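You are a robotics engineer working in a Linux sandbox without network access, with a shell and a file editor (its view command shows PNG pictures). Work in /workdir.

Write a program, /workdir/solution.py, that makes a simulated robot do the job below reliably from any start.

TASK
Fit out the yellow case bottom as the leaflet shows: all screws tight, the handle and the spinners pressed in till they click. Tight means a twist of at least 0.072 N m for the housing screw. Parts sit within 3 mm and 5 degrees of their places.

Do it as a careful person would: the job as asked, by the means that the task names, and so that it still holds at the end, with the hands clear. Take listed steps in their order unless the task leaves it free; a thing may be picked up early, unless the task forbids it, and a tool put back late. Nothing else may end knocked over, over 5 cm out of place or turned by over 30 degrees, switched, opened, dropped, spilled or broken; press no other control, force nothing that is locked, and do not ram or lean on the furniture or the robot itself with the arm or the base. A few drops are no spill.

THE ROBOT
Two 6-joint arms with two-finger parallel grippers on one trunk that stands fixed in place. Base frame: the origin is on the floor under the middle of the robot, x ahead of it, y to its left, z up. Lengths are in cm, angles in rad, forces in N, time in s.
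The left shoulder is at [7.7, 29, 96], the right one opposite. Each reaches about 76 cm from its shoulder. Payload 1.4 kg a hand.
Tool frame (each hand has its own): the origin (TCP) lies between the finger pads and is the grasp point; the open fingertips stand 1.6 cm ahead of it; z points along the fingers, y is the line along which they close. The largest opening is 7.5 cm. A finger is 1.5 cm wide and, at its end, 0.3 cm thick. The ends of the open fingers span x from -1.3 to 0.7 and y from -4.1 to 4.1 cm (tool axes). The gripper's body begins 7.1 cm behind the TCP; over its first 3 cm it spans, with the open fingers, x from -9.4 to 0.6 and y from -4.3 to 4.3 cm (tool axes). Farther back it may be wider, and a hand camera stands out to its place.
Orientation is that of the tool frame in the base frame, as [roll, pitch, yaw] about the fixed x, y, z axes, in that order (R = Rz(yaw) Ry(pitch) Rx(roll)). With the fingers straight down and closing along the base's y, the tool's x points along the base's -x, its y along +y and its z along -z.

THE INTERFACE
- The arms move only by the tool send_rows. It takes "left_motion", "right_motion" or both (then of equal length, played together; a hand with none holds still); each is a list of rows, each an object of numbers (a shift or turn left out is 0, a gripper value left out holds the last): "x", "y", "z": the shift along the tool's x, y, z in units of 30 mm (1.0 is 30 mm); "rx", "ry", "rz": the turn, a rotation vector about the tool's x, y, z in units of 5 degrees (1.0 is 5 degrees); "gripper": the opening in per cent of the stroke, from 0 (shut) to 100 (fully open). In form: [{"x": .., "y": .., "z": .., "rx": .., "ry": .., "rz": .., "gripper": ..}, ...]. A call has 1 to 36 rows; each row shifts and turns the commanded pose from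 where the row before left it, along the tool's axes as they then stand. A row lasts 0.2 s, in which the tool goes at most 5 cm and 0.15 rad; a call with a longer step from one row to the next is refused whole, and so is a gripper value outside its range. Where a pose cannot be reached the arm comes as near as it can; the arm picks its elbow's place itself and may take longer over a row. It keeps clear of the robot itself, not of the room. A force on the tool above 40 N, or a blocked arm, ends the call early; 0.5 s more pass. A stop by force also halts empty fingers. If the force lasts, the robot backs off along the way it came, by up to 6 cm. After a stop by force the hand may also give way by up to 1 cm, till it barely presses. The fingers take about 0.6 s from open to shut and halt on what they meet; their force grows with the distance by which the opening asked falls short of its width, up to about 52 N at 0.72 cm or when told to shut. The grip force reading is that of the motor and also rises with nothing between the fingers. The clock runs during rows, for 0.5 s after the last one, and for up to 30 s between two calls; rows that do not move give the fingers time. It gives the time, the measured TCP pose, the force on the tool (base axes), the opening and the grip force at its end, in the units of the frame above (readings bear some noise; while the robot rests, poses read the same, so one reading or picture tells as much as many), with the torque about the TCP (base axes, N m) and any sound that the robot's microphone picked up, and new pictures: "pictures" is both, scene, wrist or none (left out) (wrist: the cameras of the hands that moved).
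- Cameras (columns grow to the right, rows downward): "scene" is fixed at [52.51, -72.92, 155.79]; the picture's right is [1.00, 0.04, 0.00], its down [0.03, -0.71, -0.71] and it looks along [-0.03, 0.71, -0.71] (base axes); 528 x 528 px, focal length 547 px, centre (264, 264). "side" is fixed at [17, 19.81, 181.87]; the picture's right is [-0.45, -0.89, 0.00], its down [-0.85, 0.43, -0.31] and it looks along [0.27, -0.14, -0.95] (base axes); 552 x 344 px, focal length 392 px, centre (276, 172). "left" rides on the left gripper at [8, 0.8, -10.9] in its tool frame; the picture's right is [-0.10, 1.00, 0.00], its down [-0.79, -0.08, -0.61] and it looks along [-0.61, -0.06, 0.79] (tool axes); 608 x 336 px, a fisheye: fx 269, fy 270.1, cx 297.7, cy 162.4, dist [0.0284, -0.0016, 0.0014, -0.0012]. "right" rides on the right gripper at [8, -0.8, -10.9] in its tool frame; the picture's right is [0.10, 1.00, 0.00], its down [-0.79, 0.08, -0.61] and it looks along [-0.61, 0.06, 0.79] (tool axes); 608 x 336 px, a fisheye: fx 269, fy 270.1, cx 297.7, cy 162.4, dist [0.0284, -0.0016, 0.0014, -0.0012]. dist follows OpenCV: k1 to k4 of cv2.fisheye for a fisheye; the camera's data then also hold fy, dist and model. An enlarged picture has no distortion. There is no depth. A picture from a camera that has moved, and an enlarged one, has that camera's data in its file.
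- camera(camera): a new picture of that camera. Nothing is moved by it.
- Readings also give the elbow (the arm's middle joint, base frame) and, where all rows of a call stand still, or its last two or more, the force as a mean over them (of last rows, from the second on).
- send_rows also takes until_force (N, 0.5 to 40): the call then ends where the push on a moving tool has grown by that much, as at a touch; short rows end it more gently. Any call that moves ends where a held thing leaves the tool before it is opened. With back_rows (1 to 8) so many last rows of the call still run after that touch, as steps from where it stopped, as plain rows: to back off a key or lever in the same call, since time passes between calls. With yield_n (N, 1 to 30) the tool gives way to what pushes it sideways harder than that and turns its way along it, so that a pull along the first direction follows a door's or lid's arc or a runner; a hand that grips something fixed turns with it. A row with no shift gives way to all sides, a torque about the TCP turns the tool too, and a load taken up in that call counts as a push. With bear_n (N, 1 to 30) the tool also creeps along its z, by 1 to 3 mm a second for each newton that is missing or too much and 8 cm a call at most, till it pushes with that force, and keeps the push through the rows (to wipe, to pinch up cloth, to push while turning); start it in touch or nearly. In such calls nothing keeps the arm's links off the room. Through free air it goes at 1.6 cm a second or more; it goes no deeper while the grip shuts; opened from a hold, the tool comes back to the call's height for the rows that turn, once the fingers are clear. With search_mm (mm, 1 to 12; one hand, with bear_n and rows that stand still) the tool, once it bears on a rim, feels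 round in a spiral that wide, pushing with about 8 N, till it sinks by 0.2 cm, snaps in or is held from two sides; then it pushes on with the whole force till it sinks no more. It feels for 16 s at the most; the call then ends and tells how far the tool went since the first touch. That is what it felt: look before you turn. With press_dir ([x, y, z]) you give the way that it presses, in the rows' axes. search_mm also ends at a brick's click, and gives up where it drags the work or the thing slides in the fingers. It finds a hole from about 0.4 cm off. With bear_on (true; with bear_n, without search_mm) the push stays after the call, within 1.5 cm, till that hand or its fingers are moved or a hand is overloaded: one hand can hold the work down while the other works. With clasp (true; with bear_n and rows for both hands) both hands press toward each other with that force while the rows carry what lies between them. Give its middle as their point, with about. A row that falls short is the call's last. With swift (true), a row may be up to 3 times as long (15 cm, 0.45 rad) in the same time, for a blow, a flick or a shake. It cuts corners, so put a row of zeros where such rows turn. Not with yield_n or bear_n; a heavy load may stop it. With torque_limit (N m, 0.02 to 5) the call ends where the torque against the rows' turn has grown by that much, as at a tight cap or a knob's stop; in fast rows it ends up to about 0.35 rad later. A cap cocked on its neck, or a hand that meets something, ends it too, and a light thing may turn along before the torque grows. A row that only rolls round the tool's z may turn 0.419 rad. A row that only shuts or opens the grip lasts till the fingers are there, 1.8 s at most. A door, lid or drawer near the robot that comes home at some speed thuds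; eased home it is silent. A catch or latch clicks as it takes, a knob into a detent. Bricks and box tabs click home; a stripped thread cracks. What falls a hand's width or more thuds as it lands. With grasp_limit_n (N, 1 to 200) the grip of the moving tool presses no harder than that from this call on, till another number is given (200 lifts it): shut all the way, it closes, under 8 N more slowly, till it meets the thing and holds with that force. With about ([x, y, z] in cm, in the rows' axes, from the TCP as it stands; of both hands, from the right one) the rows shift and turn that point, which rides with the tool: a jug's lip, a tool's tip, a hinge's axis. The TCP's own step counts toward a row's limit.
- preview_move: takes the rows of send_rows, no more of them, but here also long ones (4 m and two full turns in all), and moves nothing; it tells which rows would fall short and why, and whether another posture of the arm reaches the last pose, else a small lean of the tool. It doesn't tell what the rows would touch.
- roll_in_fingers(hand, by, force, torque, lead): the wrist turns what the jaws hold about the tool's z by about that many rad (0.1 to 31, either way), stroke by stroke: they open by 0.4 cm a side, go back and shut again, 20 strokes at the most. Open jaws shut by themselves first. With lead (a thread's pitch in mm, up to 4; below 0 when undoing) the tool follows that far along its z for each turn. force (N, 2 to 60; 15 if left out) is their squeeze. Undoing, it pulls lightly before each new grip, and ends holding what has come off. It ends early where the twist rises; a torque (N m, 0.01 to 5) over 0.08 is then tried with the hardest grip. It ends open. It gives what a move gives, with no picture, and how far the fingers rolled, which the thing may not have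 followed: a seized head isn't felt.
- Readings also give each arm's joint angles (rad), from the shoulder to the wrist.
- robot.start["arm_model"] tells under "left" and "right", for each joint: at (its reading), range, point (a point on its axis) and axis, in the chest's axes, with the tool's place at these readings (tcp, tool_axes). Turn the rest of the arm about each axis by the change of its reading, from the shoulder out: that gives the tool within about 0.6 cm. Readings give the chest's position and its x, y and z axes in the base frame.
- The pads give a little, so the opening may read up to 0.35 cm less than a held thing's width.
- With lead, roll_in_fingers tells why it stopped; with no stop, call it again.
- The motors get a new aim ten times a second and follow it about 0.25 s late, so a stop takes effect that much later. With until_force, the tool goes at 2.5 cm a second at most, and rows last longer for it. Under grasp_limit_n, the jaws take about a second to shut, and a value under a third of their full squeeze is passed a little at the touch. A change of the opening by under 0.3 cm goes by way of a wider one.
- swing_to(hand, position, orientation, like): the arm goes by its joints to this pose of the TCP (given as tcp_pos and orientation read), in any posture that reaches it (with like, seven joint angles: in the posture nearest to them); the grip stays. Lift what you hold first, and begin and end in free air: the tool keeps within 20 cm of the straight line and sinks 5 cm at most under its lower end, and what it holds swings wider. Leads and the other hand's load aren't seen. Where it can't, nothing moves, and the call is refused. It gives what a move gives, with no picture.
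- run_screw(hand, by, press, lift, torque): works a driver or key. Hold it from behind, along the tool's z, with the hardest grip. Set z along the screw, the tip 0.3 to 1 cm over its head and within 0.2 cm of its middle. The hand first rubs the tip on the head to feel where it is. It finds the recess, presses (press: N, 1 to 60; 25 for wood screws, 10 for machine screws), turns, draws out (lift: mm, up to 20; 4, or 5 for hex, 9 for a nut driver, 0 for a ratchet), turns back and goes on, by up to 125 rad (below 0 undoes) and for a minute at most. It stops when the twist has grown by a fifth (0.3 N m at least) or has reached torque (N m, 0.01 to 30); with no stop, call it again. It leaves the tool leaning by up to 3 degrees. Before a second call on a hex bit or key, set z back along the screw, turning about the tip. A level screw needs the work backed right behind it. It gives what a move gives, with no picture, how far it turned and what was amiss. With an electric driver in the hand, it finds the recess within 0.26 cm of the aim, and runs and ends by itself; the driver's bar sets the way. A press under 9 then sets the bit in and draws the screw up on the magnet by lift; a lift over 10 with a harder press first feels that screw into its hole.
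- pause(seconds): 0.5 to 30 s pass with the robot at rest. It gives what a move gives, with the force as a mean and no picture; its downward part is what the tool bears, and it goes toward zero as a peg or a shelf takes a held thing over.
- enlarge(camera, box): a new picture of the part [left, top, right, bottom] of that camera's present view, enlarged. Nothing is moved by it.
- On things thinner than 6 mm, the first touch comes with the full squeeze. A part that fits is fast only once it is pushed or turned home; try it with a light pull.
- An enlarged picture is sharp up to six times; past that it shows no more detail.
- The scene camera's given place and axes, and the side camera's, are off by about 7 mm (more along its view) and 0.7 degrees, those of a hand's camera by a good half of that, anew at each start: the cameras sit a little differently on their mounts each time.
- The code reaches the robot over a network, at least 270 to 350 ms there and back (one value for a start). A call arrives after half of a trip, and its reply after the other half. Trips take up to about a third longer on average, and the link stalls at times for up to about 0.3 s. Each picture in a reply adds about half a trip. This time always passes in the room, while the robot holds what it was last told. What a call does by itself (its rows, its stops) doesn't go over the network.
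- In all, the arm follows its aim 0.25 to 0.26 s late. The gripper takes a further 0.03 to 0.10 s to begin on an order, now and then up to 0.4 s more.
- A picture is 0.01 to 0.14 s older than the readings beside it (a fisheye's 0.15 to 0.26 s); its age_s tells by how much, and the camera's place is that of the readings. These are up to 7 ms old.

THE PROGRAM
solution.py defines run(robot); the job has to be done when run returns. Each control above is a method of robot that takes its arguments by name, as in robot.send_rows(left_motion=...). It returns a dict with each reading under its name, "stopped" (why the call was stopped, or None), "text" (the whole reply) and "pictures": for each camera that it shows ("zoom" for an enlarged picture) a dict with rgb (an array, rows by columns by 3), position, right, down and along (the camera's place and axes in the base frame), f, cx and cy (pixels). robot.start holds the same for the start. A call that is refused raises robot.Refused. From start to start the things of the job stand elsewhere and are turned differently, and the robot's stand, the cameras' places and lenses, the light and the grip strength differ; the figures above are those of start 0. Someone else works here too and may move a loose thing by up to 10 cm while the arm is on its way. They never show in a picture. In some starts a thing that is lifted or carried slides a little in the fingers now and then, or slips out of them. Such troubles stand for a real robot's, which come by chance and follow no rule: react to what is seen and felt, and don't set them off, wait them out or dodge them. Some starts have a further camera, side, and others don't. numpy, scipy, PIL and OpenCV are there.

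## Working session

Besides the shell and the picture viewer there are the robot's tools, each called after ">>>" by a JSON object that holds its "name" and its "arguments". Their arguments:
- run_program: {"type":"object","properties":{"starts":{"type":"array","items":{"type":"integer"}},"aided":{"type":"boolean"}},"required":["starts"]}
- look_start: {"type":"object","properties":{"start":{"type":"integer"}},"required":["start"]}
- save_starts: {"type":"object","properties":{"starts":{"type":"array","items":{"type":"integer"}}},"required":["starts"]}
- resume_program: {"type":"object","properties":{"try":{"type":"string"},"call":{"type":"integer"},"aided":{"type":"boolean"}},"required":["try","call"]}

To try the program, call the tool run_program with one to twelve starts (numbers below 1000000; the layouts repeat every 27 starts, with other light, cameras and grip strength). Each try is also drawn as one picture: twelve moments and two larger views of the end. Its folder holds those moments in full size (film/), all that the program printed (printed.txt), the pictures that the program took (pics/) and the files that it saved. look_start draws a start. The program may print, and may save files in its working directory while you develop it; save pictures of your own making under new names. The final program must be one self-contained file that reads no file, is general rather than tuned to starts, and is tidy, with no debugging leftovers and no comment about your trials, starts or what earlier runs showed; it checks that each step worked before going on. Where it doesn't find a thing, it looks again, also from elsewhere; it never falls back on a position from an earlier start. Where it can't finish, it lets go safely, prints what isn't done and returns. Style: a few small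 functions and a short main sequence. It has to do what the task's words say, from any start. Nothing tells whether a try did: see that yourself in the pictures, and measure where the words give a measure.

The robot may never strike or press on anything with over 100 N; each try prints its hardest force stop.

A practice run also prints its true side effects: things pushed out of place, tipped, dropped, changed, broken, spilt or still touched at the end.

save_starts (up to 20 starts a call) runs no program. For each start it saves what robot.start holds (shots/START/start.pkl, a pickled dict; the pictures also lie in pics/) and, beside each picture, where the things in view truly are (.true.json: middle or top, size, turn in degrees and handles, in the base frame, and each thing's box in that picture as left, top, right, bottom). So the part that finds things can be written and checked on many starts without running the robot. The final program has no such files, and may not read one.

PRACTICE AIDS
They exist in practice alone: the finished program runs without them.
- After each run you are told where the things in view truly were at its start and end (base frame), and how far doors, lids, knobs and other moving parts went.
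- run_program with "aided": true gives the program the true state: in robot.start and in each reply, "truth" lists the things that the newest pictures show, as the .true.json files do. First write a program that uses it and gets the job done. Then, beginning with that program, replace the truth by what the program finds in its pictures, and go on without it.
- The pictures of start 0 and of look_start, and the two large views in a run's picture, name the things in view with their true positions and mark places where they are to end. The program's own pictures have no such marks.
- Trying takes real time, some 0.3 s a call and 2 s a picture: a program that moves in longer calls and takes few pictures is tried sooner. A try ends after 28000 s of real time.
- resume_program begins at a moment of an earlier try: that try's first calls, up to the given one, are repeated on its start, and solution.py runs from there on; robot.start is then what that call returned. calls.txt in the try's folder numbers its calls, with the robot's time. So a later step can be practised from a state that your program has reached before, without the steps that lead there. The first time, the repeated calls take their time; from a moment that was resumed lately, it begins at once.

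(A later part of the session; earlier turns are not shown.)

```bash
cd /workdir; cat src/f_plan.py src/g_act.py
```

```text
# ---------------------------------------------------------------- planning how a part gets to its place

class Hold:
    """A way to hold an upright part: where the pads meet it, how far the fingers reach below that, their heading and gap."""

    tilts = np.arange(0, 58, 3) * DEG

    def __init__(self, point, drop, heading, width, cost=0.0):
        self.point, self.drop, self.heading, self.width, self.cost = np.array(point), drop, heading * DEG, width, cost
        self.opening = min(WIDE, width + (1.5 if width > 1 else 0.8))

    def tool(self, tilt):
        """The tool's pose in the part's axes."""
        back = self.drop * np.tan(tilt)
        ahead = (min(self.drop / np.tan(tilt + 1e-6), 1.2 / np.cos(tilt) - back) - back) / 2
        return flat(*self.point, self.heading) @ hand((-ahead, 0, -self.drop), 0, tilt) @ pose((-0.6, 0, -1.6))


class AnyHold(Hold):
    """A hold from any side, for a part that has fallen over; pad is the (x, z) of the pads' point in the tool frame."""

    tilts = np.arange(-126, 127, 6) * DEG

    def __init__(self, point, pad, heading, width, cost=0.5):
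        super().__init__(point, 0.0, heading, width, cost)
        self.pad = pad

    def tool(self, tilt):
        return hand(self.point, self.heading, tilt) @ pose((-self.pad[0], 0, -self.pad[1]))


class Spot:
    """A place for a part: its pose in the axes of the thing that bears it (None: the table), and how deep it goes in there."""

    def __init__(self, base, local, depth=0.0):
        self.base, self.local, self.depth = base, local, depth

    @property
    def T(self):
        return self.local if self.base is None else self.base.T @ self.local


HOLDS = {"housing": [Hold((BORE_X, 0, 1.6), 0.75, k * 90, 4.5) for k in (-1, 1)] + [Hold((1.2, 0, 1.5), 0.7, k, 5.6, 0.3) for k in (0, 180)]
         + [Hold((BORE_X, -k * 1.7, 1.8), 0.6, k * 90, 4.5, 0.4) for k in (-1, 1)],
         "handle": [Hold((x, 0, 2.8), 1.0, 0, 2.4, -0.1 * x) for x in (0, -1.5, -3)],
         "screw": [Hold((0, 0, 0.2), 0.3, 0, 0.9)],
         "bush": [Hold((0, 0, 0.2), 0.4, 0, 2.6)],
         "spinner": [Hold(AXLE, 2.0, k, 5.0) for k in (-90, 90)] + [Hold((1.0, 0, 3.8), 1.5, k, 4.3) for k in (0, 180)]}
ANY_HOLDS = {"housing": [AnyHold((BORE_X, 0, 1.1), (-0.1, 1.0), k, 5.6) for k in (0, 180)], "handle": [],
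             "screw": [AnyHold((0, 0, 0.2), pad, 0, 0.9) for pad in ((-0.1, 1.45), (0.25, 1.42))],
             "bush": [AnyHold((0, 0, 0.2), (-0.1, 1.2), 0, 2.6)],
             "spinner": [AnyHold(AXLE, (-0.6, 0), k, 5.0 if k % 180 else 4.3) for k in (0, 90, 180, 270)]
             + [AnyHold(AXLE, (-0.3, 1.4), k, 5.0, 0.9) for k in (90, 270)]}
ROUND = ("screw", "bush")
RESTS = {"housing": [(0, 0, 0), (180, 0, 0), (0, 90, 0), (90, 0, 0), (-90, 0, 0)], "handle": [(0, 0, 0), (90, 0, 0), (180, 0, 0)],
         "screw": [(0, 0, 0), (180, 0, 0), (0, 78, 0)], "bush": [(0, 0, 0), (0, 67, 0), (180, 0, 0)],
         "spinner": [(0, 51, 0), (0, -99, 0), (90, 0, 0), (-90, 0, 0)]}


def like_poses(name, T):
    """The poses in which a part looks the same as at T."""
    count, level = (18, np.arctan2(T[2, 1], T[2, 0])) if name in ROUND else (1 + (name == "handle"), 0)
    return np.array([T @ flat(yaw=level + 2 * np.pi * k / count) for k in range(count)])


def yaws_for(name, T, step):
    """Turns about the vertical, so many degrees apart, as far as they make a difference to a part that lies like T."""
    return [flat(yaw=yaw * DEG) for yaw in range(0, 1 if name in ROUND and abs(T[2, 2]) > 0.99 else 360, step)]


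def rests(part):
    """The ways in which a part can lie on a level surface: its pose with its middle at the origin, and half its height."""
    for turn in RESTS[part.name]:
        T = pose(turn=np.array(turn) * DEG)
        points = apply(T, part.shape.points)
        yield pose(-(points.min(axis=0) + points.max(axis=0)) / 2) @ T, np.ptp(points[:, 2]) / 2


def bare_places(bench, part):
    """Close in front of each arm, the place on the table with the most room round it."""
    picture = bench.robot.start["pictures"]["scene"]
    view, rings = View(picture, camera_pose(picture)), lathe([(radius, 0) for radius in (1, 2, 3, 4.5, 7)], sides=12)
    for arm in bench.arms:
        places = box(np.arange(NEAREST, NEAREST + 11), arm.chain.points[0][1] + np.arange(-24, 25, 2), (bench.table,))
        bare = sample(view.tones, view.project(places[:, None] + rings[:48]))[..., BLUE].mean(axis=1)
        free = (bench.clearance((places[:, None] + rings + UP)[:, :, None], [part]) > 0.9).mean(axis=1)
        yield places[np.argmax(bare + free - 0.01 * np.linalg.norm(places - arm.chain.points[0], axis=1))]


def stands(bench, part, further):
    """Free places where a part can be set down on its way, to be taken anew; further ones are in its rack and on the table."""
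    name, case = part.name, bench.named("case")[0]
    base_name, depth, seats = {"screw": ("housing", FLANGE, [flat(HOLE_X, 0, SHANK)]), "spinner": ("bush", 1.5, [flat(z=0.7)]),
                               "bush": ("case", 0, [flat(x, -6, DECK + 1.2) for x in (-3, 3)])}.get(name, ("case", 0, [flat(0, -5.5, DECK)]))
    spots = [Spot(base, seat @ turn, depth) for base in bench.named(base_name) if base.fitted or base is case
             for seat in seats for turn in yaws_for(name, seat, 360 if name == "handle" else 30)]
    if further:
        spots += [Spot(rack, slot @ turn, rack.shape.high[2] - slot[2, 3] - part.shape.low[2]) for rack in bench.named(name + " rack")
                  for slot in STOCK[rack.name][4] for turn in yaws_for(name, slot, 60)]
        spots += [Spot(None, flat(*place + height * UP) @ turn @ T) for place in bare_places(bench, part)
                  for T, height in list(rests(part))[2 * (name == "screw"):] for turn in yaws_for(name, T, 45)]
    return [spot for spot in spots
            if bench.clearance(apply(raised(spot.T, 0.5), part.shape.points[::5]), [part] + bench.bearers(spot.base)) > 0.3]


def strain(bench, arm, poses, rise, opening, without):
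    """How awkward it is for an arm to rise from each tool pose; infinite where that is out of reach or too near anything."""
    outward, incline = poses[:, :2, 3] - arm.chain.points[0][:2], np.abs(poses[:, 2, 1])
    askew = 1 - np.sum(unit(outward) * np.c_[poses[:, 1, 1], -poses[:, 0, 1]], axis=1)
    wrist = np.linalg.norm(outward - 17 * poses[:, :2, 2], axis=1)
    costs, index = np.full(len(poses), np.inf), np.flatnonzero((askew < 1.4) & (wrist < 60) & (poses[:, 2, 2] < -0.25) & (incline < 0.5))
    q, short = arm.chain.inverse(np.r_[poses[index], raised(poses[index], rise)], rounds=12, elbow=STRETCHED)
    q, short = q.reshape(2, -1, 6), short.reshape(2, -1).max(axis=0)
    margin, elbow = np.minimum(q - arm.chain.limits[0], arm.chain.limits[1] - q).min(axis=(0, 2)), q[..., 2].min(axis=0)
    ok = (short < 0.02) & (margin > 0.12) & (elbow > STRETCHED + 0.05)
    if ok.any():
        index = index[ok]
        ends, body = (bench.clearance(placed(poses[index], points), without) for points in hand_points(opening))
        cost = (np.arccos(-0.999999 * poses[index, 2, 2]) / 0.9) ** 4 + 0.18 / (elbow[ok] - 0.5) + 0.03 / margin[ok]
        cost += 0.1 * askew[index] + 3 * incline[index] + 0.3 * (ends < 0.1) + 0.3 / np.maximum(body, 0.1) ** 2
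        costs[index] = np.where((ends > 0.02) & (body > 0.4), cost + bench.whim(len(cost)), np.inf)
    return costs


def ways(bench, holds):
    return [(arm, hold, tilt) for hold in holds for arm in bench.arms for tilt in hold.tilts]


def reaches(bench, name, holds, T, rise, without):
    """For each of the ways to use the holds: the least strain of having a part at T, and the like pose that gives it."""
    likes, rows = like_poses(name, T), []
    for hold in holds:
        poses = np.array([likes @ hold.tool(tilt) for tilt in hold.tilts]).reshape(-1, 4, 4)
        focus = apply(T, hold.point) - hold.drop * UP
        for arm in bench.arms:
            costs = strain(bench, arm, poses, rise, hold.opening, without) + hold.cost
            ok = np.flatnonzero(costs < np.inf)
            lines = focus + unit(placed(poses[ok], CAMERA[None]) - focus) * np.arange(0.8, 6, 0.5)[:, None]
            costs[ok] += bench.clearance(lines, without) < 0.2
            rows += list(costs.reshape(len(hold.tilts), -1))
    return np.min(rows, axis=1), likes[np.argmin(rows, axis=1)]


def plan(bench, parts, goal):
    """The first hop of the cheapest way, if any, for one of the parts to the goal: part, arm, hold, tilt, spot, and its turn there."""
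    name, stray = parts[0].name, parts[0].stray
    holds, spots = HOLDS[name] + ANY_HOLDS[name] * stray, [goal] + stands(bench, parts[0], stray)
    ends = [reaches(bench, name, holds, spot.T, goal.depth + 1, parts if len(parts) == 1 else []) for spot in spots]
    starts = [reaches(bench, name, holds, part.T, goal.depth + 1, [part]) for part in parts]
    leaving = np.array([costs for costs, _ in ends])
    arriving, onward = leaving + [[1 + (spot.base is None)] for spot in spots], np.r_[0, np.full(len(spots) - 1, np.inf)]
    for _ in range(4):
        onward = np.minimum(onward, (leaving + (arriving + onward[:, None]).min(axis=0)).min(axis=1))
    totals = np.array([costs + arriving + onward[:, None] + bench.whim() for costs, _ in starts])
    if totals.min() == np.inf:
        return None
    i, j, k = np.unravel_index(totals.argmin(), totals.shape)
    part, start = parts[i], starts[i][1][k]
    part.local, part.T = part.local @ inv(part.T) @ start if part.base else None, start
    arm, hold, tilt = ways(bench, holds)[k]  #L
    log('plan', name, part.T[:3, 3], '->', ends[j][1][k][:3, 3], spots[j].base.name if spots[j].base else 'table', 'goal' * int(j == 0), arm.side, type(hold).__name__, 'tilt %.0f' % (tilt / DEG),  #L
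        'tool z', (start @ hold.tool(tilt))[:3, 2], (ends[j][1][k] @ hold.tool(tilt))[:3, 2], 'incline %.2f' % (start @ hold.tool(tilt))[2, 1], 'cost %.2f' % totals.min())  #L
    return part, *ways(bench, holds)[k], spots[j], inv(spots[j].T) @ ends[j][1][k]


def way_on(bench, arm, goal):
    """Where to put a part that is still held after a setback, if anywhere: the spot, and the part's turn there."""
    part, best = arm.held, (np.inf, None)
    for spot in [goal] * (goal.base.fitted or goal.base.name == "case") + stands(bench, part, True):
        likes = like_poses(part.name, spot.T)
        costs = strain(bench, arm, likes @ inv(arm.grip), spot.depth + 1, arm.hold.opening, [part])
        cost = costs.min() + (2 * bench.setbacks - 6 if spot is goal else (spot.base is None) + 2 * bench.whim())
        if cost < best[0]:
            best = (cost, (spot, inv(spot.T) @ likes[costs.argmin()]))
    return best[1]


# ---------------------------------------------------------------- picking and placing

SQUEEZE = {"housing": 40, "handle": 50, "screw": 30, "bush": 40, "spinner": 50}
PRESS = {"housing": 6, "screw": 6, "handle": 19, "bush": 3, "spinner": 19}
AIM = {"housing": 0.1, "handle": 0.08, "screw": 0.06, "bush": 0.07, "spinner": 0.07}


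class Astray(Trouble):
    """A thing isn't where it was thought to be."""

    def __init__(self, thing):
        super().__init__(f"the {thing.name} isn't where it was")
        thing.lost, thing.fitted = True, False


def slack(thing, again):
    """How far a thing may be from where it is expected, once what it sits on has been measured."""
    if thing.stray:
        spread = loose(0.25, 0, 0.15) if again else loose(0.5, 0, 0.35)
        spread[2, 2] /= 2.5 if thing.base and thing.name in ROUND else 1
        spread[3:, 3:] = thing.T[:3, :3] * (4, 4, 0.3 if thing.name in ROUND else 4) * DEG
        return spread
    if thing.base is None:
        return loose(0.2, 0.6, 0.12, 0.25) if again else loose(0.5, 1.5 if thing.name == "case" else 3, 0.3, 0.4)
    if thing.name == "screw" and thing.base.name == "housing":
        return loose(0.04, 1, 0.2, 0.3 if thing.fitted else 3)
    if thing.fitted:
        return loose(0.12, 1.5, 0.03, 0.3)
    return loose(0.3, 3, 0.03, 0.3) if thing.base.name == "case" else loose(0.12, 3, 0.1, 1 + (thing.name == "spinner"))


def best_swing(view, T):
    """Fit a spinner whose wheels are at T while its stem may have swung round them."""
    tried = []
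    for swing in range(-75, 76, 25):
        guess = T @ pose(AXLE, (0, swing * DEG, 0)) @ pose(-AXLE)
        found = best_fit([view], SPINNER, guess, seen_from(apply(T, AXLE), guess, 0.1, 8), tries=0)
        tried.append(((found[1] - 0.4) * len(Outline(view, SPINNER, found[0]).points) - 0.1 * abs(swing), found))
    return max(tried, key=itemgetter(0))[1]


def sight(bench, arm, thing, point, again=False, last_try=False):
    """Measure afresh where a thing is, and all that it sits on, in pictures round a point."""
    view, missed, doubt = None, None, np.zeros((6, 6))
    for other in bench.bearers(thing):
        if view is None or other.name == "screw":
            view = bench.look(arm, point, 4 if other.name == "screw" else 7)
        prior = other.T if other.stray else other.base.T @ other.local if other.base else other.T if again else bench.upright(other)
        own, lever = slack(other, again), seen_from((other.base or other).T[:3, 3], other.T, 1, 1 / DEG)
        doubt = own @ own.T + lever @ doubt @ lever.T
        enough = 0.6 if other.base or other.stray else 0.65 if other.name == "case" else 0.75
        T, other.match, covariance = bench.measure(view, other, prior, np.linalg.cholesky(doubt), enough)
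        if other.stray and other.name == "spinner" and not again:
            T, other.match, _ = best_swing(view, T)
        if other.match > (0.25 if other.name in ROUND else 0.35 if other.name == "spinner" else 0.55 if missed else 0.45):
            bench.put(other, T)
            doubt, missed = covariance, None
        elif missed:
            break
        elif not other.fitted and (other is thing or view.share_shown(other.shape, prior) > 0.05):
            missed = other
            if not any(rider.fitted for rider in bench.bearers(thing)[1:2]):  # else a fitted housing can vouch for the case
                break
    if missed and last_try:
        raise Astray(missed)
    return sight(bench, arm, thing, point, last_try=True) if missed else view


def sits(bench, arm, bush):
    """Whether a fitted bush is still seen in its bore."""
    sight(bench, arm, bush, bush.T[:3, 3], again=True)
    return bush.match > 0.4 and np.linalg.norm(gap(bush.T, bush.base.T @ bush.local)[:3]) < 0.35


def sight_held(bench, arm, view=None, doubt=0.13):
    """Measure how the held part lies between the pads."""
    def spread(across, along, turns):
        axes = (arm.pose @ pose(turn=(0, CAMERA_TILT, 0)))[:3, :3]
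        return np.kron(np.eye(2), axes) @ np.diag([across, 0.08, along, *np.multiply(turns, (6, 4, 6) if small else (1, 3, 1)) * DEG])
    part, small, T = arm.held, arm.held.name == "screw", arm.pose @ arm.grip
    if small or view is None:
        view = bench.look(arm, apply(T, part.shape.middle), max(3.5, 0.8 * np.max(part.shape.high - part.shape.low)))
    view.gripper = gripper(arm.pose, arm.width + 0.15)
    found = bench.measure(view, part, T, spread(doubt, 0.13 if small else doubt, doubt / 0.13), 0.6)
    if found[1] < (0.4 if part.name in ROUND else 0.55):
        slid = min(0.7, part.shape.high[2] / 4)
        found = max(found, bench.measure(view, part, raised(T, -slid), spread(slid, slid, (1, 3, 1)), 0.62), key=itemgetter(1))
    if part.name == "spinner" and (found[1] < 0.5 or doubt > 0.2):
        found = best_swing(view, found[0])
    log('    held', part.name, 'change', gap(T, found[0]) * [1, 1, 1, 57, 57, 57], 'w', arm.width)  #L
    if found[1] > 0.3:
        part.T, arm.grip = found[0], inv(arm.pose) @ found[0]


def headroom(part, T):
    """How far the hand has to rise from T for its fingers to be well over a part."""
    return apply(part.T, part.shape.points)[:, 2].max() - apply(T, box((-0.6, 0.6), (0,), (1.6,)))[:, 2].min() + 1


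def peck(arm, T, within, beyond, weights=np.eye(2)):
    """From just above, come down on T and so much beyond, if nothing is in the way."""
    line = arm.fall_line()[0]
    arm.settle(nudged(T, np.r_[-0.9 * line, 0, 0, 0]), within, weights @ np.c_[np.eye(2), line[:2]])
    arm.lower(T[2, 3] - beyond)


def take_hold(bench, arm, part, hold, tilt):
    """Close the fingers on a part where it lies."""
    def grasp():
        return part.T @ hold.tool(tilt)
    rise, stray = headroom(part, grasp()), part.stray
    bench.travel(arm, raised(grasp(), rise + 1.5), hold.opening + 1)
    sight(bench, arm, part, apply(part.T, hold.point))
    arm.glide(raised(grasp(), max(1.3, rise - 1 + 0.6 * stray)))
    sight(bench, arm, part, apply(part.T, hold.point), again=True)
    if hold.width < 3:
        arm.set_fingers(hold.opening)
    across = unit(grasp()[:2, 1])
    peck(arm, grasp(), AIM[part.name], 0.25 * (stray and part.name in ROUND), np.array([0.4 * across[::-1] * (1, -1), across]))
    log('   at part', gap(grasp(), arm.pose) * [1, 1, 1, 57, 57, 57])  #L
    if arm.pose[2, 3] < grasp()[2, 3] + max(0.3 + 0.2 * stray, 0.8 * hold.drop):
        arm.set_fingers(0, 7)
        arm.set_fingers(0, SQUEEZE[part.name])
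    log('   closed', arm.width, gap(grasp(), arm.pose) * [1, 1, 1, 57, 57, 57], arm.reply[arm.side + '_grip_force'])  #L
    if abs(arm.width - hold.width + 0.1) > min(0.35, hold.width / 4):
        snap(bench, arm, part.T[:3, 3], 5, f'miss{bench.robot.n}')  #L
        arm.set_fingers(hold.opening)
        arm.lift(rise)
        part.lost = stray
        raise Trouble(f"the {part.name} isn't between the fingers")


def draw_out(bench, arm, bush):
    """Shake a parked spinner out of a bush bit by bit, going back whenever the bush comes along."""
    start, height = arm.pose, 0
    for _ in range(7):
        for step in (0.5, 1):
            arm.bear(raised(start, height + step), [0.7 * UP] * 7, bush.T[:3, 3])
        height = (height + 1) * sits(bench, arm, bush)
        log('  DRAWN', height, 'risen %.2f' % (arm.pose[2, 3] - start[2, 3]), 'match %.2f' % bush.match)  #L
        if height == 2:
            return
        if height == 0:
            arm.bear(start, [-UP] * 8, bush.T[:3, 3])


def pick(bench, arm, part, hold, tilt):
    """Take hold of a part and lift it a little."""
    take_hold(bench, arm, part, hold, tilt)
    middle, base, stray, top = apply(inv(arm.pose) @ part.T, hold.point), part.base, part.stray, arm.pose[2, 3] + 2.5
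    arm.held, arm.hold, arm.grip = part, hold, pose((0, -middle[1], 0)) @ inv(arm.pose) @ part.T
    part.base, part.spot, part.taken, part.stray = None, None, True, False
    if base and base.name == "bush":
        draw_out(bench, arm, base)
    arm.lift(top + 0.8 * (part.name == "spinner") - arm.pose[2, 3])
    sight_held(bench, arm, doubt=0.25 if stray else 0.13)


def sight_both(bench, arm, spot, again=True):
    """Measure a spot and the held part from the same place."""
    sight_held(bench, arm, sight(bench, arm, spot.base, spot.T[:3, 3], again) if spot.base else None)


def try_entry(bench, arm, spot, target):
    """Peck with the held part at a spot; gives None if it went in, or else by how much it missed."""
    def inside():
        over = gap(spot.T, part.T)
        log('   entered?', over[:3], 'depth', spot.depth)  #L
        return over[2] < spot.depth - 0.22 and np.linalg.norm(over[:2]) < 0.6
    part = arm.held
    peck(arm, target, AIM[part.name], 0.55)
    if not inside():
        arm.bear(arm.pose, [(0, 0, -2.5)] * 6, spot.T[:3, 3], 0.7)
    if part.name == "screw":
        sight_both(bench, arm, spot)
    if inside():
        return None
    miss, line = gap(spot.T, part.T)[:3], unit(part.T[:3, 3] - apply(arm.pose, CAMERA))
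    return miss + line * np.clip((spot.depth - miss[2]) / line[2], -0.15, 0.15) * (part.name == "screw")


def enter(bench, arm, spot, turn):
    """Start the held part into a spot, aiming off against the misses so far; gives the tool pose that seats it."""
    def seat():
        return spot.T @ turn @ inv(arm.grip)
    bench.travel(arm, raised(seat(), spot.depth + 3))
    arm.clicks, bias = 0, np.zeros(3)
    sight_both(bench, arm, spot, again=False)
    if spot.base and spot.base.name == "bush" and spot.base.match < 0.25 and not sits(bench, arm, spot.base):
        raise Astray(spot.base)
    if not spot.depth:
        peck(arm, raised(seat(), 0 if spot.base else 0.5), 0.3, 0.4 if spot.base else 1.2)
        return seat()
    for _ in range(7):
        arm.glide(raised(seat(), spot.depth + 1.1))
        sight_both(bench, arm, spot)
        miss = try_entry(bench, arm, spot, flat(*bias) @ raised(seat(), spot.depth))
        if miss is None:
            return seat()
        bias = np.clip(bias - 0.5 * miss * (1, 1, 0), -0.3, 0.3)
        log('  MISSED', arm.held.name, miss, 'bias', bias)  #L
        arm.lift(0.8)
    raise Trouble(f"the {arm.held.name} doesn't go in")


def sink(arm, T, at):
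    """Let the held part down into its hole as far as T, shaking it loose if it sticks."""
    arm.lower(T[2, 3])
    for force in (0, -1.5, -3):
        if arm.pose[2, 3] > T[2, 3] + 0.15:
            arm.bear(T, [(0, 0, force)] * 8, at)
    log('  STAGED', arm.held.name, 'over target %.2f' % (arm.pose[2, 3] - T[2, 3]), 'clicks', arm.clicks)  #L
    if arm.pose[2, 3] > T[2, 3] + 0.22:
        raise Trouble(f"the {arm.held.name} sticks in its hole")


def press(arm, seat, at, most):
    """Push toward the seat, harder whenever that brings nothing, up to so many newtons or till it clicks."""
    force = 3
    for _ in range(14):
        before = arm.pose[2, 3]
        try:
            arm.bear(raised(seat, before - seat[2, 3] - 0.2), [(0, 0, -force)] * 5, at, 0.7)
        except Trouble:
            break
        log('   press %.0f N: over seat %.2f' % (force, arm.pose[2, 3] - seat[2, 3]), 'clicks', arm.clicks)  #L
        if before - arm.pose[2, 3] < 0.15:
            if force >= most or arm.clicks:
                break
            force = min(most, force + 4)
    arm.bear(arm.pose, [(0, 0, -1)] * 5, at, 0.8)


def place(bench, arm, spot, turn, final):
    """Put the held part on or into a spot, press it home if that is its final place, and take the hand away."""
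    part, seat = arm.held, enter(bench, arm, spot, turn)
    if final:
        press(arm, seat, spot.T[:3, 3], PRESS[part.name])
        if part.name == "bush" and arm.pose[2, 3] > seat[2, 3] + 0.3:
            press(arm, seat, spot.T[:3, 3], 11)
        if not arm.clicks:
            sight_both(bench, arm, spot)
        log('  SEATED', part.name, 'over seat %.2f seen %.2f' % (arm.pose[2, 3] - seat[2, 3], part.T[2, 3] - spot.T[2, 3]), 'clicks', arm.clicks)  #L
        if not arm.clicks and part.T[2, 3] > spot.T[2, 3] + (0.4 if part.name == "bush" else 0.2):
            raise Trouble(f"the {part.name} doesn't go home")
    elif spot.depth:
        sink(arm, raised(seat, spot.depth / 4), spot.T[:3, 3])
    T = spot.T @ turn
    part.T = T if spot.depth else nudged(T, gap(T, part.T) * (1, 1, 0, 0, 0, 1))
    part.base, part.local, part.stray = spot.base, inv(spot.base.T) @ part.T if spot.base else None, not spot.base
    arm.held, part.spot, part.fitted = None, spot, part.name == "spinner" and arm.clicks > 0
    arm.set_fingers(arm.hold.opening)
    arm.lift(headroom(part, arm.pose))
    snap(bench, arm, spot.T[:3, 3], 7, f'put{bench.robot.n}_{part.name}'); truth_of(bench, part)  #L


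def let_go(bench, arm):
    """Open a hand that can't go on with its part, low over whatever is under it if the part is still there."""
    part, poses = arm.held, np.array([raised(arm.pose, -depth) for depth in np.arange(0, 40, 0.5)])
    poses = poses[:np.argmax(bench.room(arm, poses) < 0.6) + 1]
    arm.held, part.lost = None, True
    if arm.width > SHUT:
        arm.play(arm.aims(poses))
    part.T = raised(part.T, bench.table + 1 - part.T[2, 3])
    arm.set_fingers(arm.hold.opening)
    arm.lift(4)
```

```bash
cd /workdir; cat src/h_screw.py src/i_find.py
```

```text
# ---------------------------------------------------------------- turning a screw home

PINCH, PINCH_OPENING = Hold((0, 0, 0.3), 0.2, 0, 0.9), 1.4
TURN, PITCH = 2 * np.pi, 0.08
HARD_TURNS = 2.5  # with the hard pinch, from a head that is nearly down till well after the pads slip on it


def best_stroke(bench, screw):
    """The arm, the tool pose at heading 0 and the headings of a stroke round a screw that is long and easy, most of all at its start."""
    headings, hole, strokes = np.arange(150, -151, -5) * DEG, apply(screw.base.T, (HOLE_X, 0, FLANGE)), []
    poses = np.array([flat(*hole, heading) @ PINCH.tool(tilt) for tilt in PINCH.tilts for heading in headings])
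    narrow = bench.clearance(placed(raised(poses, 0.3), hand_points(PINCH_OPENING)[0]), [screw]) < 0.2
    for arm in bench.arms:
        costs = np.where(narrow, np.inf, strain(bench, arm, poses, 0.5, PINCH_OPENING, [screw])).reshape(len(PINCH.tilts), -1)
        costs[:, np.c_[np.cos(headings), np.sin(headings)] @ (hole - arm.chain.points[0])[:2] < 0] = np.inf
        for k, first in np.argwhere(costs < np.inf):
            row = costs[k, first:first + 25]
            strokes += [(1.3 * np.log(count - 1) - row[:count].mean() - 0.4 * row[0], arm, PINCH.tilts[k], headings[first:first + count])
                        for count in range(3, 1 + np.argmin(np.r_[row < np.inf, False]))]
    if not strokes:
        raise Trouble("a screw is out of reach")
    _, arm, tilt, headings = max(strokes, key=itemgetter(0))
    return arm, PINCH.tool(tilt), headings


def turn_screw(arm, axis, angle, force, hard):
    """Pinch the head and turn it clockwise, pushing with a force; tells whether the pads stayed on it."""
    start, steps = arm.pose, 1 + int(angle / (0.08 if hard else 0.12))
    axis = axis - start[:3, 1] * ((axis - start[:3, 3]) @ start[:3, 1])
    poses = np.array([flat(*axis, -a) @ flat(*-axis) @ start for a in np.linspace(0, angle, steps + 1)])
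    try:
        arm.play([arm.aim, *arm.leading(poses, force, axis)], 0, grasp_limit_n=38 if hard else 20)
    except Trouble:
        return False
    log('    turn t%.0f' % CLOCK[0], gap(poses[-1], arm.pose) * DD, 'F', arm.force, 'w', arm.width, 'q2 %.2f' % arm.q[2], arm.reply[arm.side + '_grip_force'])  #L
    return 0.6 < arm.width < 1.1


def turn_back(arm, poses):
    """Ease off, open the fingers and take them back through the poses; tells whether that went well."""
    aims = [*arm.aims(arm.pose)] * 2 + [*arm.leading(np.array([arm.pose, *poses]))]
    try:
        arm.play(aims, [0] + [PINCH_OPENING] * (len(aims) - 1))
    except Trouble:
        return False
    return True


def sight_screw(bench, arm, screw, rise, again):
    """How far a screw's head stands over its flange; the expected rise if the head is hidden."""
    arm.anchor(arm.aim)
    screw.local = flat(HOLE_X, 0, FLANGE + rise)
    bench.put(screw, screw.base.T @ screw.local)
    sight(bench, arm, screw, apply(screw.base.T, (HOLE_X, 0, FLANGE)), again)
    screw.local = flat(HOLE_X, 0, (inv(screw.base.T) @ screw.T)[2, 3])
    return screw.local[2, 3] - FLANGE


def tighten(bench, screw):
    """Run a screw down by strokes of the fingers, and go on with a hard pinch till they slip on it and it sinks no more."""
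    def at(heading, height):
        return flat(*apply(housing.T, (HOLE_X, 0, FLANGE + height + max(0, rise - 0.4))), heading) @ tool
    housing, (arm, tool, headings) = screw.base, best_stroke(bench, screw)
    home, bias, on_head, misses = housing.T, np.zeros(3), False, 0
    rise, turned, hard = screw.local[2, 3] - FLANGE, 0.0, 0.0
    seen = [(turned, rise)]
    log('tighten', arm.side, 'tilt', np.arccos(-tool[2, 2]) / DEG, headings[[0, -1]] / DEG)  #L
    while turned < 16 * TURN and misses < 6:
        if not on_head:
            bench.travel(arm, at(headings[0], 2.5), PINCH_OPENING)
        if not on_head or turned - seen[-1][0] > (2 if hard else 3):
            rise = sight_screw(bench, arm, screw, max(min(rise, -0.03), rise - PITCH * (turned - seen[-1][0]) / TURN), on_head)
            screw.fitted |= turned > TURN and rise < 0.3
            seen.append((turned, rise))
            log('  screw gap %.2f' % rise, 'turned %.2f hard %.2f' % (turned / TURN, hard / TURN), 'creep', (gap(home, housing.T) * DD)[[0, 1, 2, 5]])  #L
        stuck = turned > 1.3 * TURN and np.interp(seen[-1][0] - 1.3 * TURN, *zip(*seen)) - rise < 0.03
        if stuck and hard > HARD_TURNS * TURN or hard and rise < 0.07 and gap(home, housing.T)[5] < -8 * DEG:
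            return arm.lift(2.5)
        if not on_head:
            peck(arm, at(headings[0], 0), 0.1, 0.2)
        firm = hard > 0 or rise < 0.07 or stuck
        angle = min(headings[0] - headings[-1], 1.05 if firm else np.inf)
        homing = np.clip(1.5 * gap(housing.T, home)[:3], -1.5, 1.5) * (1, 1, 0)
        on_head = turn_screw(arm, apply(housing.T, (HOLE_X, 0, FLANGE)), angle, homing - (8 if firm else 5) * UP, firm)
        misses = 0 if on_head else misses + 1
        gain = angle if on_head else TURN / 4 * (rise < 0 and hard > TURN)  # a head that is down and throws the pads off is tight
        turned, hard = turned + gain, (hard + gain) * (firm and rise < 0.2)
        if on_head:
            poses = [at(heading, 0.3) for heading in np.linspace(headings[0] - angle, headings[0], 2 + int(angle / 0.12))]
            on_head = turn_back(arm, flat(*bias) @ np.array(poses + [at(headings[0], 0), at(headings[0], -0.2)]))
            miss = gap(arm.pose, at(headings[0], 0))[:3] * on_head
            bias, on_head = np.clip(bias + 0.4 * miss * (1, 1, 0), -0.4, 0.4), on_head and np.linalg.norm(miss) < 0.45
            log('    back t%.0f' % CLOCK[0], 'miss', miss, 'bias', bias, 'F', arm.force, 'q2 %.2f' % arm.q[2], 'q6 %.2f' % arm.q[5])  #L
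        if not on_head:
            arm.set_fingers(PINCH_OPENING * (arm.width > 0.6))  # beside the head, opening fingers would wedge against the block
            arm.lift(2)
    raise Trouble("a screw doesn't get tight") if screw.fitted else Astray(screw)


# ---------------------------------------------------------------- finding a thing that has been moved or has fallen

def oddness(view):
    """How much each pixel differs, from 0 to 1, from the usual colour of the face that it should show."""
    pixels, total = np.dstack(np.meshgrid(*(np.arange(1.0, size, 3) for size in view.size))), view.rgb.sum(axis=2) + 40
    _, tones, normals, which = view.cast(view.others, pixels.reshape(-1, 2))
    faces = np.unique(np.c_[which, tones, np.round(1.5 * normals)], axis=0, return_inverse=True)[1].ravel()
    colours = np.dstack([np.log(total), (view.rgb[..., 0] - view.rgb[..., 2]) / total, np.zeros_like(total)])
    seen, fair = colours[1::3, 1::3].reshape(-1, 3), (which >= 0) | (view.tones[1::3, 1::3, BLUE].ravel() > 0.5)
    usual = np.zeros_like(seen)
    for face in np.unique(faces[fair]):
        usual[faces == face] = np.median(seen[fair & (faces == face)], axis=0)
    leeway = np.c_[0.15 * (tones != DARK), 0 * tones, np.isin(which, range(len(view.gripper)))]
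    low, high = (cv2.resize(widen(bound.reshape(len(pixels), -1, 3), np.ones((3, 3))), view.size.tolist())
                 for widen, bound in ((cv2.erode, usual), (cv2.dilate, usual + leeway)))
    beyond = np.maximum((colours - high) / (0.25, 0.1, 1), (low - colours) / (0.7, 0.1, 1)).max(axis=2)
    grey = np.clip((0.3 - np.abs(colours[..., 1])) / 0.1, 0, 1)
    return (np.clip(2 * beyond - 1.3, 0, 1) * grey * (1 - high[..., 2])).astype(np.float32)


def look_for(bench, arm, part, middle, radius):
    """A view round a point, with a map of where it differs from what the things without the part would give."""
    view = bench.look(arm, middle, radius)
    for thing in bench.things:
        view.others = view.gripper
        if thing.base is None and not thing.lost and view.share_shown(thing.shape, thing.T) > 0.1:
            T, match, _ = bench.measure(view, thing, thing.T, loose(0.5, 1.5, 0.3, 0.4), 0.6)
            if match > 0.45:
                bench.put(thing, T)
    view.others = view.gripper + [(thing.shape, thing.T) for thing in bench.things if thing is not part]
    view.odd = oddness(view)
    return view


def odd_patches(view, middle, size, count):
    """Pixels at the middles of the clearest odd patches of about that size (cm)."""
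    width = 0.35 * size * view.focal[0] / np.linalg.norm(middle - view.eye)
    (yy, xy), (_, xx) = (np.gradient(slope) for slope in np.gradient(cv2.GaussianBlur(view.odd.astype(float), (0, 0), width)))
    pixels, found = np.dstack(np.indices(view.odd.shape)[::-1]), []
    score = (-(xx + yy) / 2 - np.hypot((xx - yy) / 2, xy)) * width ** 2
    score /= 1 + np.sum((pixels - view.project(middle)) ** 2, axis=2) / (0.6 * len(pixels)) ** 2
    while len(found) < count and score.max() > 0.02:
        found.append(pixels.reshape(-1, 2)[score.argmax()].astype(float))
        score[np.linalg.norm(pixels - found[-1], axis=2) < 2.3 * width] = 0
    return found


def overlap(view, shape, T, reach=0):
    """How well the silhouette of a shape fills an odd patch, and the pose, shifted across the view, where it does so best."""
    solids = [view.project(apply(T, points)) for points, _ in shape.solids]
    low, high = np.vstack(solids).min(axis=0), np.vstack(solids).max(axis=0)
    middle, scale, inside = (low + high) / 2, 32 / np.max(high - low), np.zeros((48, 48), np.float32)
    for pixels in solids:
        cv2.fillConvexPoly(inside, cv2.convexHull((((pixels - middle) * scale + 24) * 16).astype(np.int32)), 1, shift=4)
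    ring = cv2.dilate(inside, np.ones((13, 13))) - inside
    patch = cv2.warpAffine(view.odd, np.c_[scale * np.eye(2), 24 + reach - scale * middle], (48 + 2 * reach,) * 2)
    scores = cv2.matchTemplate(patch, inside, cv2.TM_CCORR) / (inside.sum() + cv2.matchTemplate(patch, ring, cv2.TM_CCORR))
    best = np.array(np.unravel_index(scores.argmax(), scores.shape))[::-1] - reach
    rays = view.rays(np.array([middle, middle + best / scale]))
    ends = rays / rays[:, 2:] * (T[2, 3] - view.eye[2])
    return scores.max(), flat(*ends[1] - ends[0]) @ T


def guesses(bench, view, part, middle, size):
    """Poses in which a part could lie at the odd patches of a view: on what is straight under it, or against what is nearest."""
    found = []
    for pixel in odd_patches(view, middle, size, 5):
        line = view.eye + view.rays(pixel[None]) * np.arange(10, 70, 0.1)[:, None]
        room = bench.clearance(line[:, None], [part])
        for T, height in rests(part):
            against, on = np.argmax(room < height), np.argmax(bench.clearance(line[:, None] - height * UP, [part]) < 0)
            for place in line[[k for k in ([on] if on - against < 5 else [on, against]) if k]]:
                tried = [overlap(view, part.shape, flat(*place) @ turn @ T, 14) for turn in yaws_for(part.name, T, 15)]
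                found += [guess for k, guess in enumerate(tried) if guess[0] >= max(tried[k - 1][0], tried[(k + 1) % len(tried)][0])]
    return [T for _, T in sorted(found, key=itemgetter(0), reverse=True)[:20]]


def alike(A, B, distance):
    return np.linalg.norm((A - B)[:3, 3]) < distance and A[:3, 2] @ B[:3, 2] > 0.95


def judge(view, part, T, spread):
    """Fit a fallen part near T; its score is lowered by the way from where it was lost and by earlier finds that led nowhere."""
    T, match, _ = best_fit([view], part.shape, T, spread, 0.5, 1)
    filled = max(overlap(view, part.shape, T)[0], (match - 0.1) * (part.name not in ROUND))
    doubt = 0.008 * np.linalg.norm((T - part.T)[:2, 3]) + 0.1 * sum(alike(T, other, 1.5) for other in part.finds)
    return match + filled + 0.1 * (T[2, 2] > 0.98) - doubt, T


def search(bench, arm, part, middle, turn, seats):
    """The likeliest pose of a fallen part round a point, judged in a wide view and in a closer one, and its score."""
    size, wide, likely = np.cbrt(np.prod(part.shape.high - part.shape.low)), look_for(bench, arm, part, middle, 11), []
    poses = guesses(bench, wide, part, middle, size) + [seat.T for seat in seats if np.linalg.norm((seat.T[:3, 3] - middle)[:2]) < 8]
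    judged = [judge(wide, part, T, loose(0.1 + 0.1 * size, 10, 0.07 * size + 0.05, 3 + 2 * size)) for T in poses]
    if judged and part.name == "spinner":
        judged.append(judge(wide, part, best_swing(wide, max(judged, key=itemgetter(0))[1])[0], loose(0.1, 2)))
    for score, T in sorted(judged, key=itemgetter(0), reverse=True):
        if score > 0.65 and not any(alike(T, other, 0.4) for _, other in likely):
            likely.append((score, T))
    if not likely:
        return 0.0, part.T
    middle = apply(likely[0][1], part.shape.middle)
    mark = bench.landmark(middle) or part
    before, spread = mark.T, loose(0.2 + 0.03 * size, 5, 0.1 + 0.05 * size, 4)
    bench.travel(arm, bench.viewpoint(arm, middle, 18 + size, turn))
    close = look_for(bench, arm, part, middle, 8)
    judged = [(score, judge(close, part, mark.T @ inv(before) @ T, spread)) for score, T in likely[:6]]
    for score, (more, T) in judged: log('   candidate %.2f %.2f' % (score, more), T[:3, 3], 'lean %.0f' % (np.arccos(T[2, 2]) / DEG))  #L
    score, T = max(((score + more, T) for score, (more, T) in judged), key=itemgetter(0))
    return score, best_swing(close, T)[0] if part.name == "spinner" else T


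def note_found(bench, part, T, seats):
    """Note a part at T: in one of the seats, or else astray on whatever bears it."""
    part.finds.append(T)
    part.T, part.base, part.spot, part.taken, part.stray, part.lost = T, bench.landmark(T[:3, 3]), None, True, True, False
    for seat in seats:
        off = inv(seat.T) @ T
        if np.linalg.norm(off[:2, 3]) < 0.3 and -0.8 < off[2, 3] < 0.4 and off[2, 2] > np.cos(7 * DEG):
            part.base, part.spot, part.stray, part.local = seat.base, seat, False, seat.local @ flat(z=min(0, off[2, 3]), yaw=yaw_of(off))
            return
    drops = np.arange(-0.4, 0.4, 0.02)
    points = apply(T, part.shape.points)
    room = bench.clearance(points[points[:, 2] < points[:, 2].min() + 0.2] - drops[:, None, None] * UP, [part])
    if room[0] > 0 > room[-1]:
        part.T = raised(T, -drops[np.argmax(room < 0)])
    part.local = inv(part.base.T) @ part.T if part.base else None


def find_upright(bench, arm, thing, middle):
    """Whether a thing is seen standing on the table round a point; its new pose is noted."""
    is_part, without = thing.name in HOLDS, [thing] + bench.riders(thing)
    for T in pick_out(bench, bench.look(arm), bench.whole(thing), middle, 1, 0.72 if is_part else 0.58, without, [bench.upright(thing)]):
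        about = not is_part and T[:3, 0] @ thing.T[:3, 0] < 0
        bench.put(thing, flat(*T[:2, 3], bench.table, yaw_of(T) + np.pi * about))
        thing.spot, thing.stray, thing.lost = None, False, False
        log('FOUND upright', thing.T[:3, 3], yaw_of(thing.T) / DEG)  #L
    return not thing.lost


def find_again(bench, thing, goal):
    """Look round, from place to place, for a thing that has been moved or has fallen."""
    last, best, is_part = thing.T[:3, 3], (1.5, None), thing.name in HOLDS
    arm = min(bench.arms, key=lambda arm: np.linalg.norm(last - arm.chain.points[0]) - 100 * bool(arm.held))
    seats = [thing.goal or goal] * (thing.name in ROUND) + [spot for spot in stands(bench, thing, True) if spot.depth] if is_part else []
    if is_part:
        thing.base = None
    log('FIND', thing.name, last); truth_of(bench, thing, True)  #L
    for x, y, turn in ((0, 0, 0), (0, 0, -0.7), (-9, 0, 0), (0, 0, 0.7), (0, 11, 0), (0, -11, 0), (9, 0, 0), (-12, 11, 0), (-12, -11, 0), (-19, 0, 0),
                       (8, 14, 0), (8, -14, 0)):
        middle = np.r_[max(last[0] + x, NEAREST - 3), last[1] + y, bench.table + 2]
        turn += 0.5 * (bench.whim() - bench.whim())
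        try:
            bench.travel(arm, bench.viewpoint(arm, middle, 27 if is_part else 34, turn), None if arm.held else WIDE)
            snap(bench, arm, middle, 11, f'lost{bench.robot.n}')  #L
            if (thing.name in STOCK or not is_part) and find_upright(bench, arm, thing, middle):
                return
            if is_part:
                best = max(best, search(bench, arm, thing, middle, -turn or 0.6, seats), key=itemgetter(0))
        except Trouble as trouble:
            log('TROUBLE in search', trouble)  #L
            print(f"While looking for the {thing.name}: {trouble}")
        if best[0] > 2.2:
            break
    if best[1] is None:
        bench.setbacks += 3
        raise Trouble(f"the {thing.name} is not to be found")
    note_found(bench, thing, best[1], seats)
    log('FOUND %.2f' % best[0], thing.T[:3, 3], 'lean %.0f' % (np.arccos(thing.T[2, 2]) / DEG), 'by' if thing.stray else 'in', thing.base and thing.base.name); checkpoint(bench, f'found{bench.robot.n}')  #L
```

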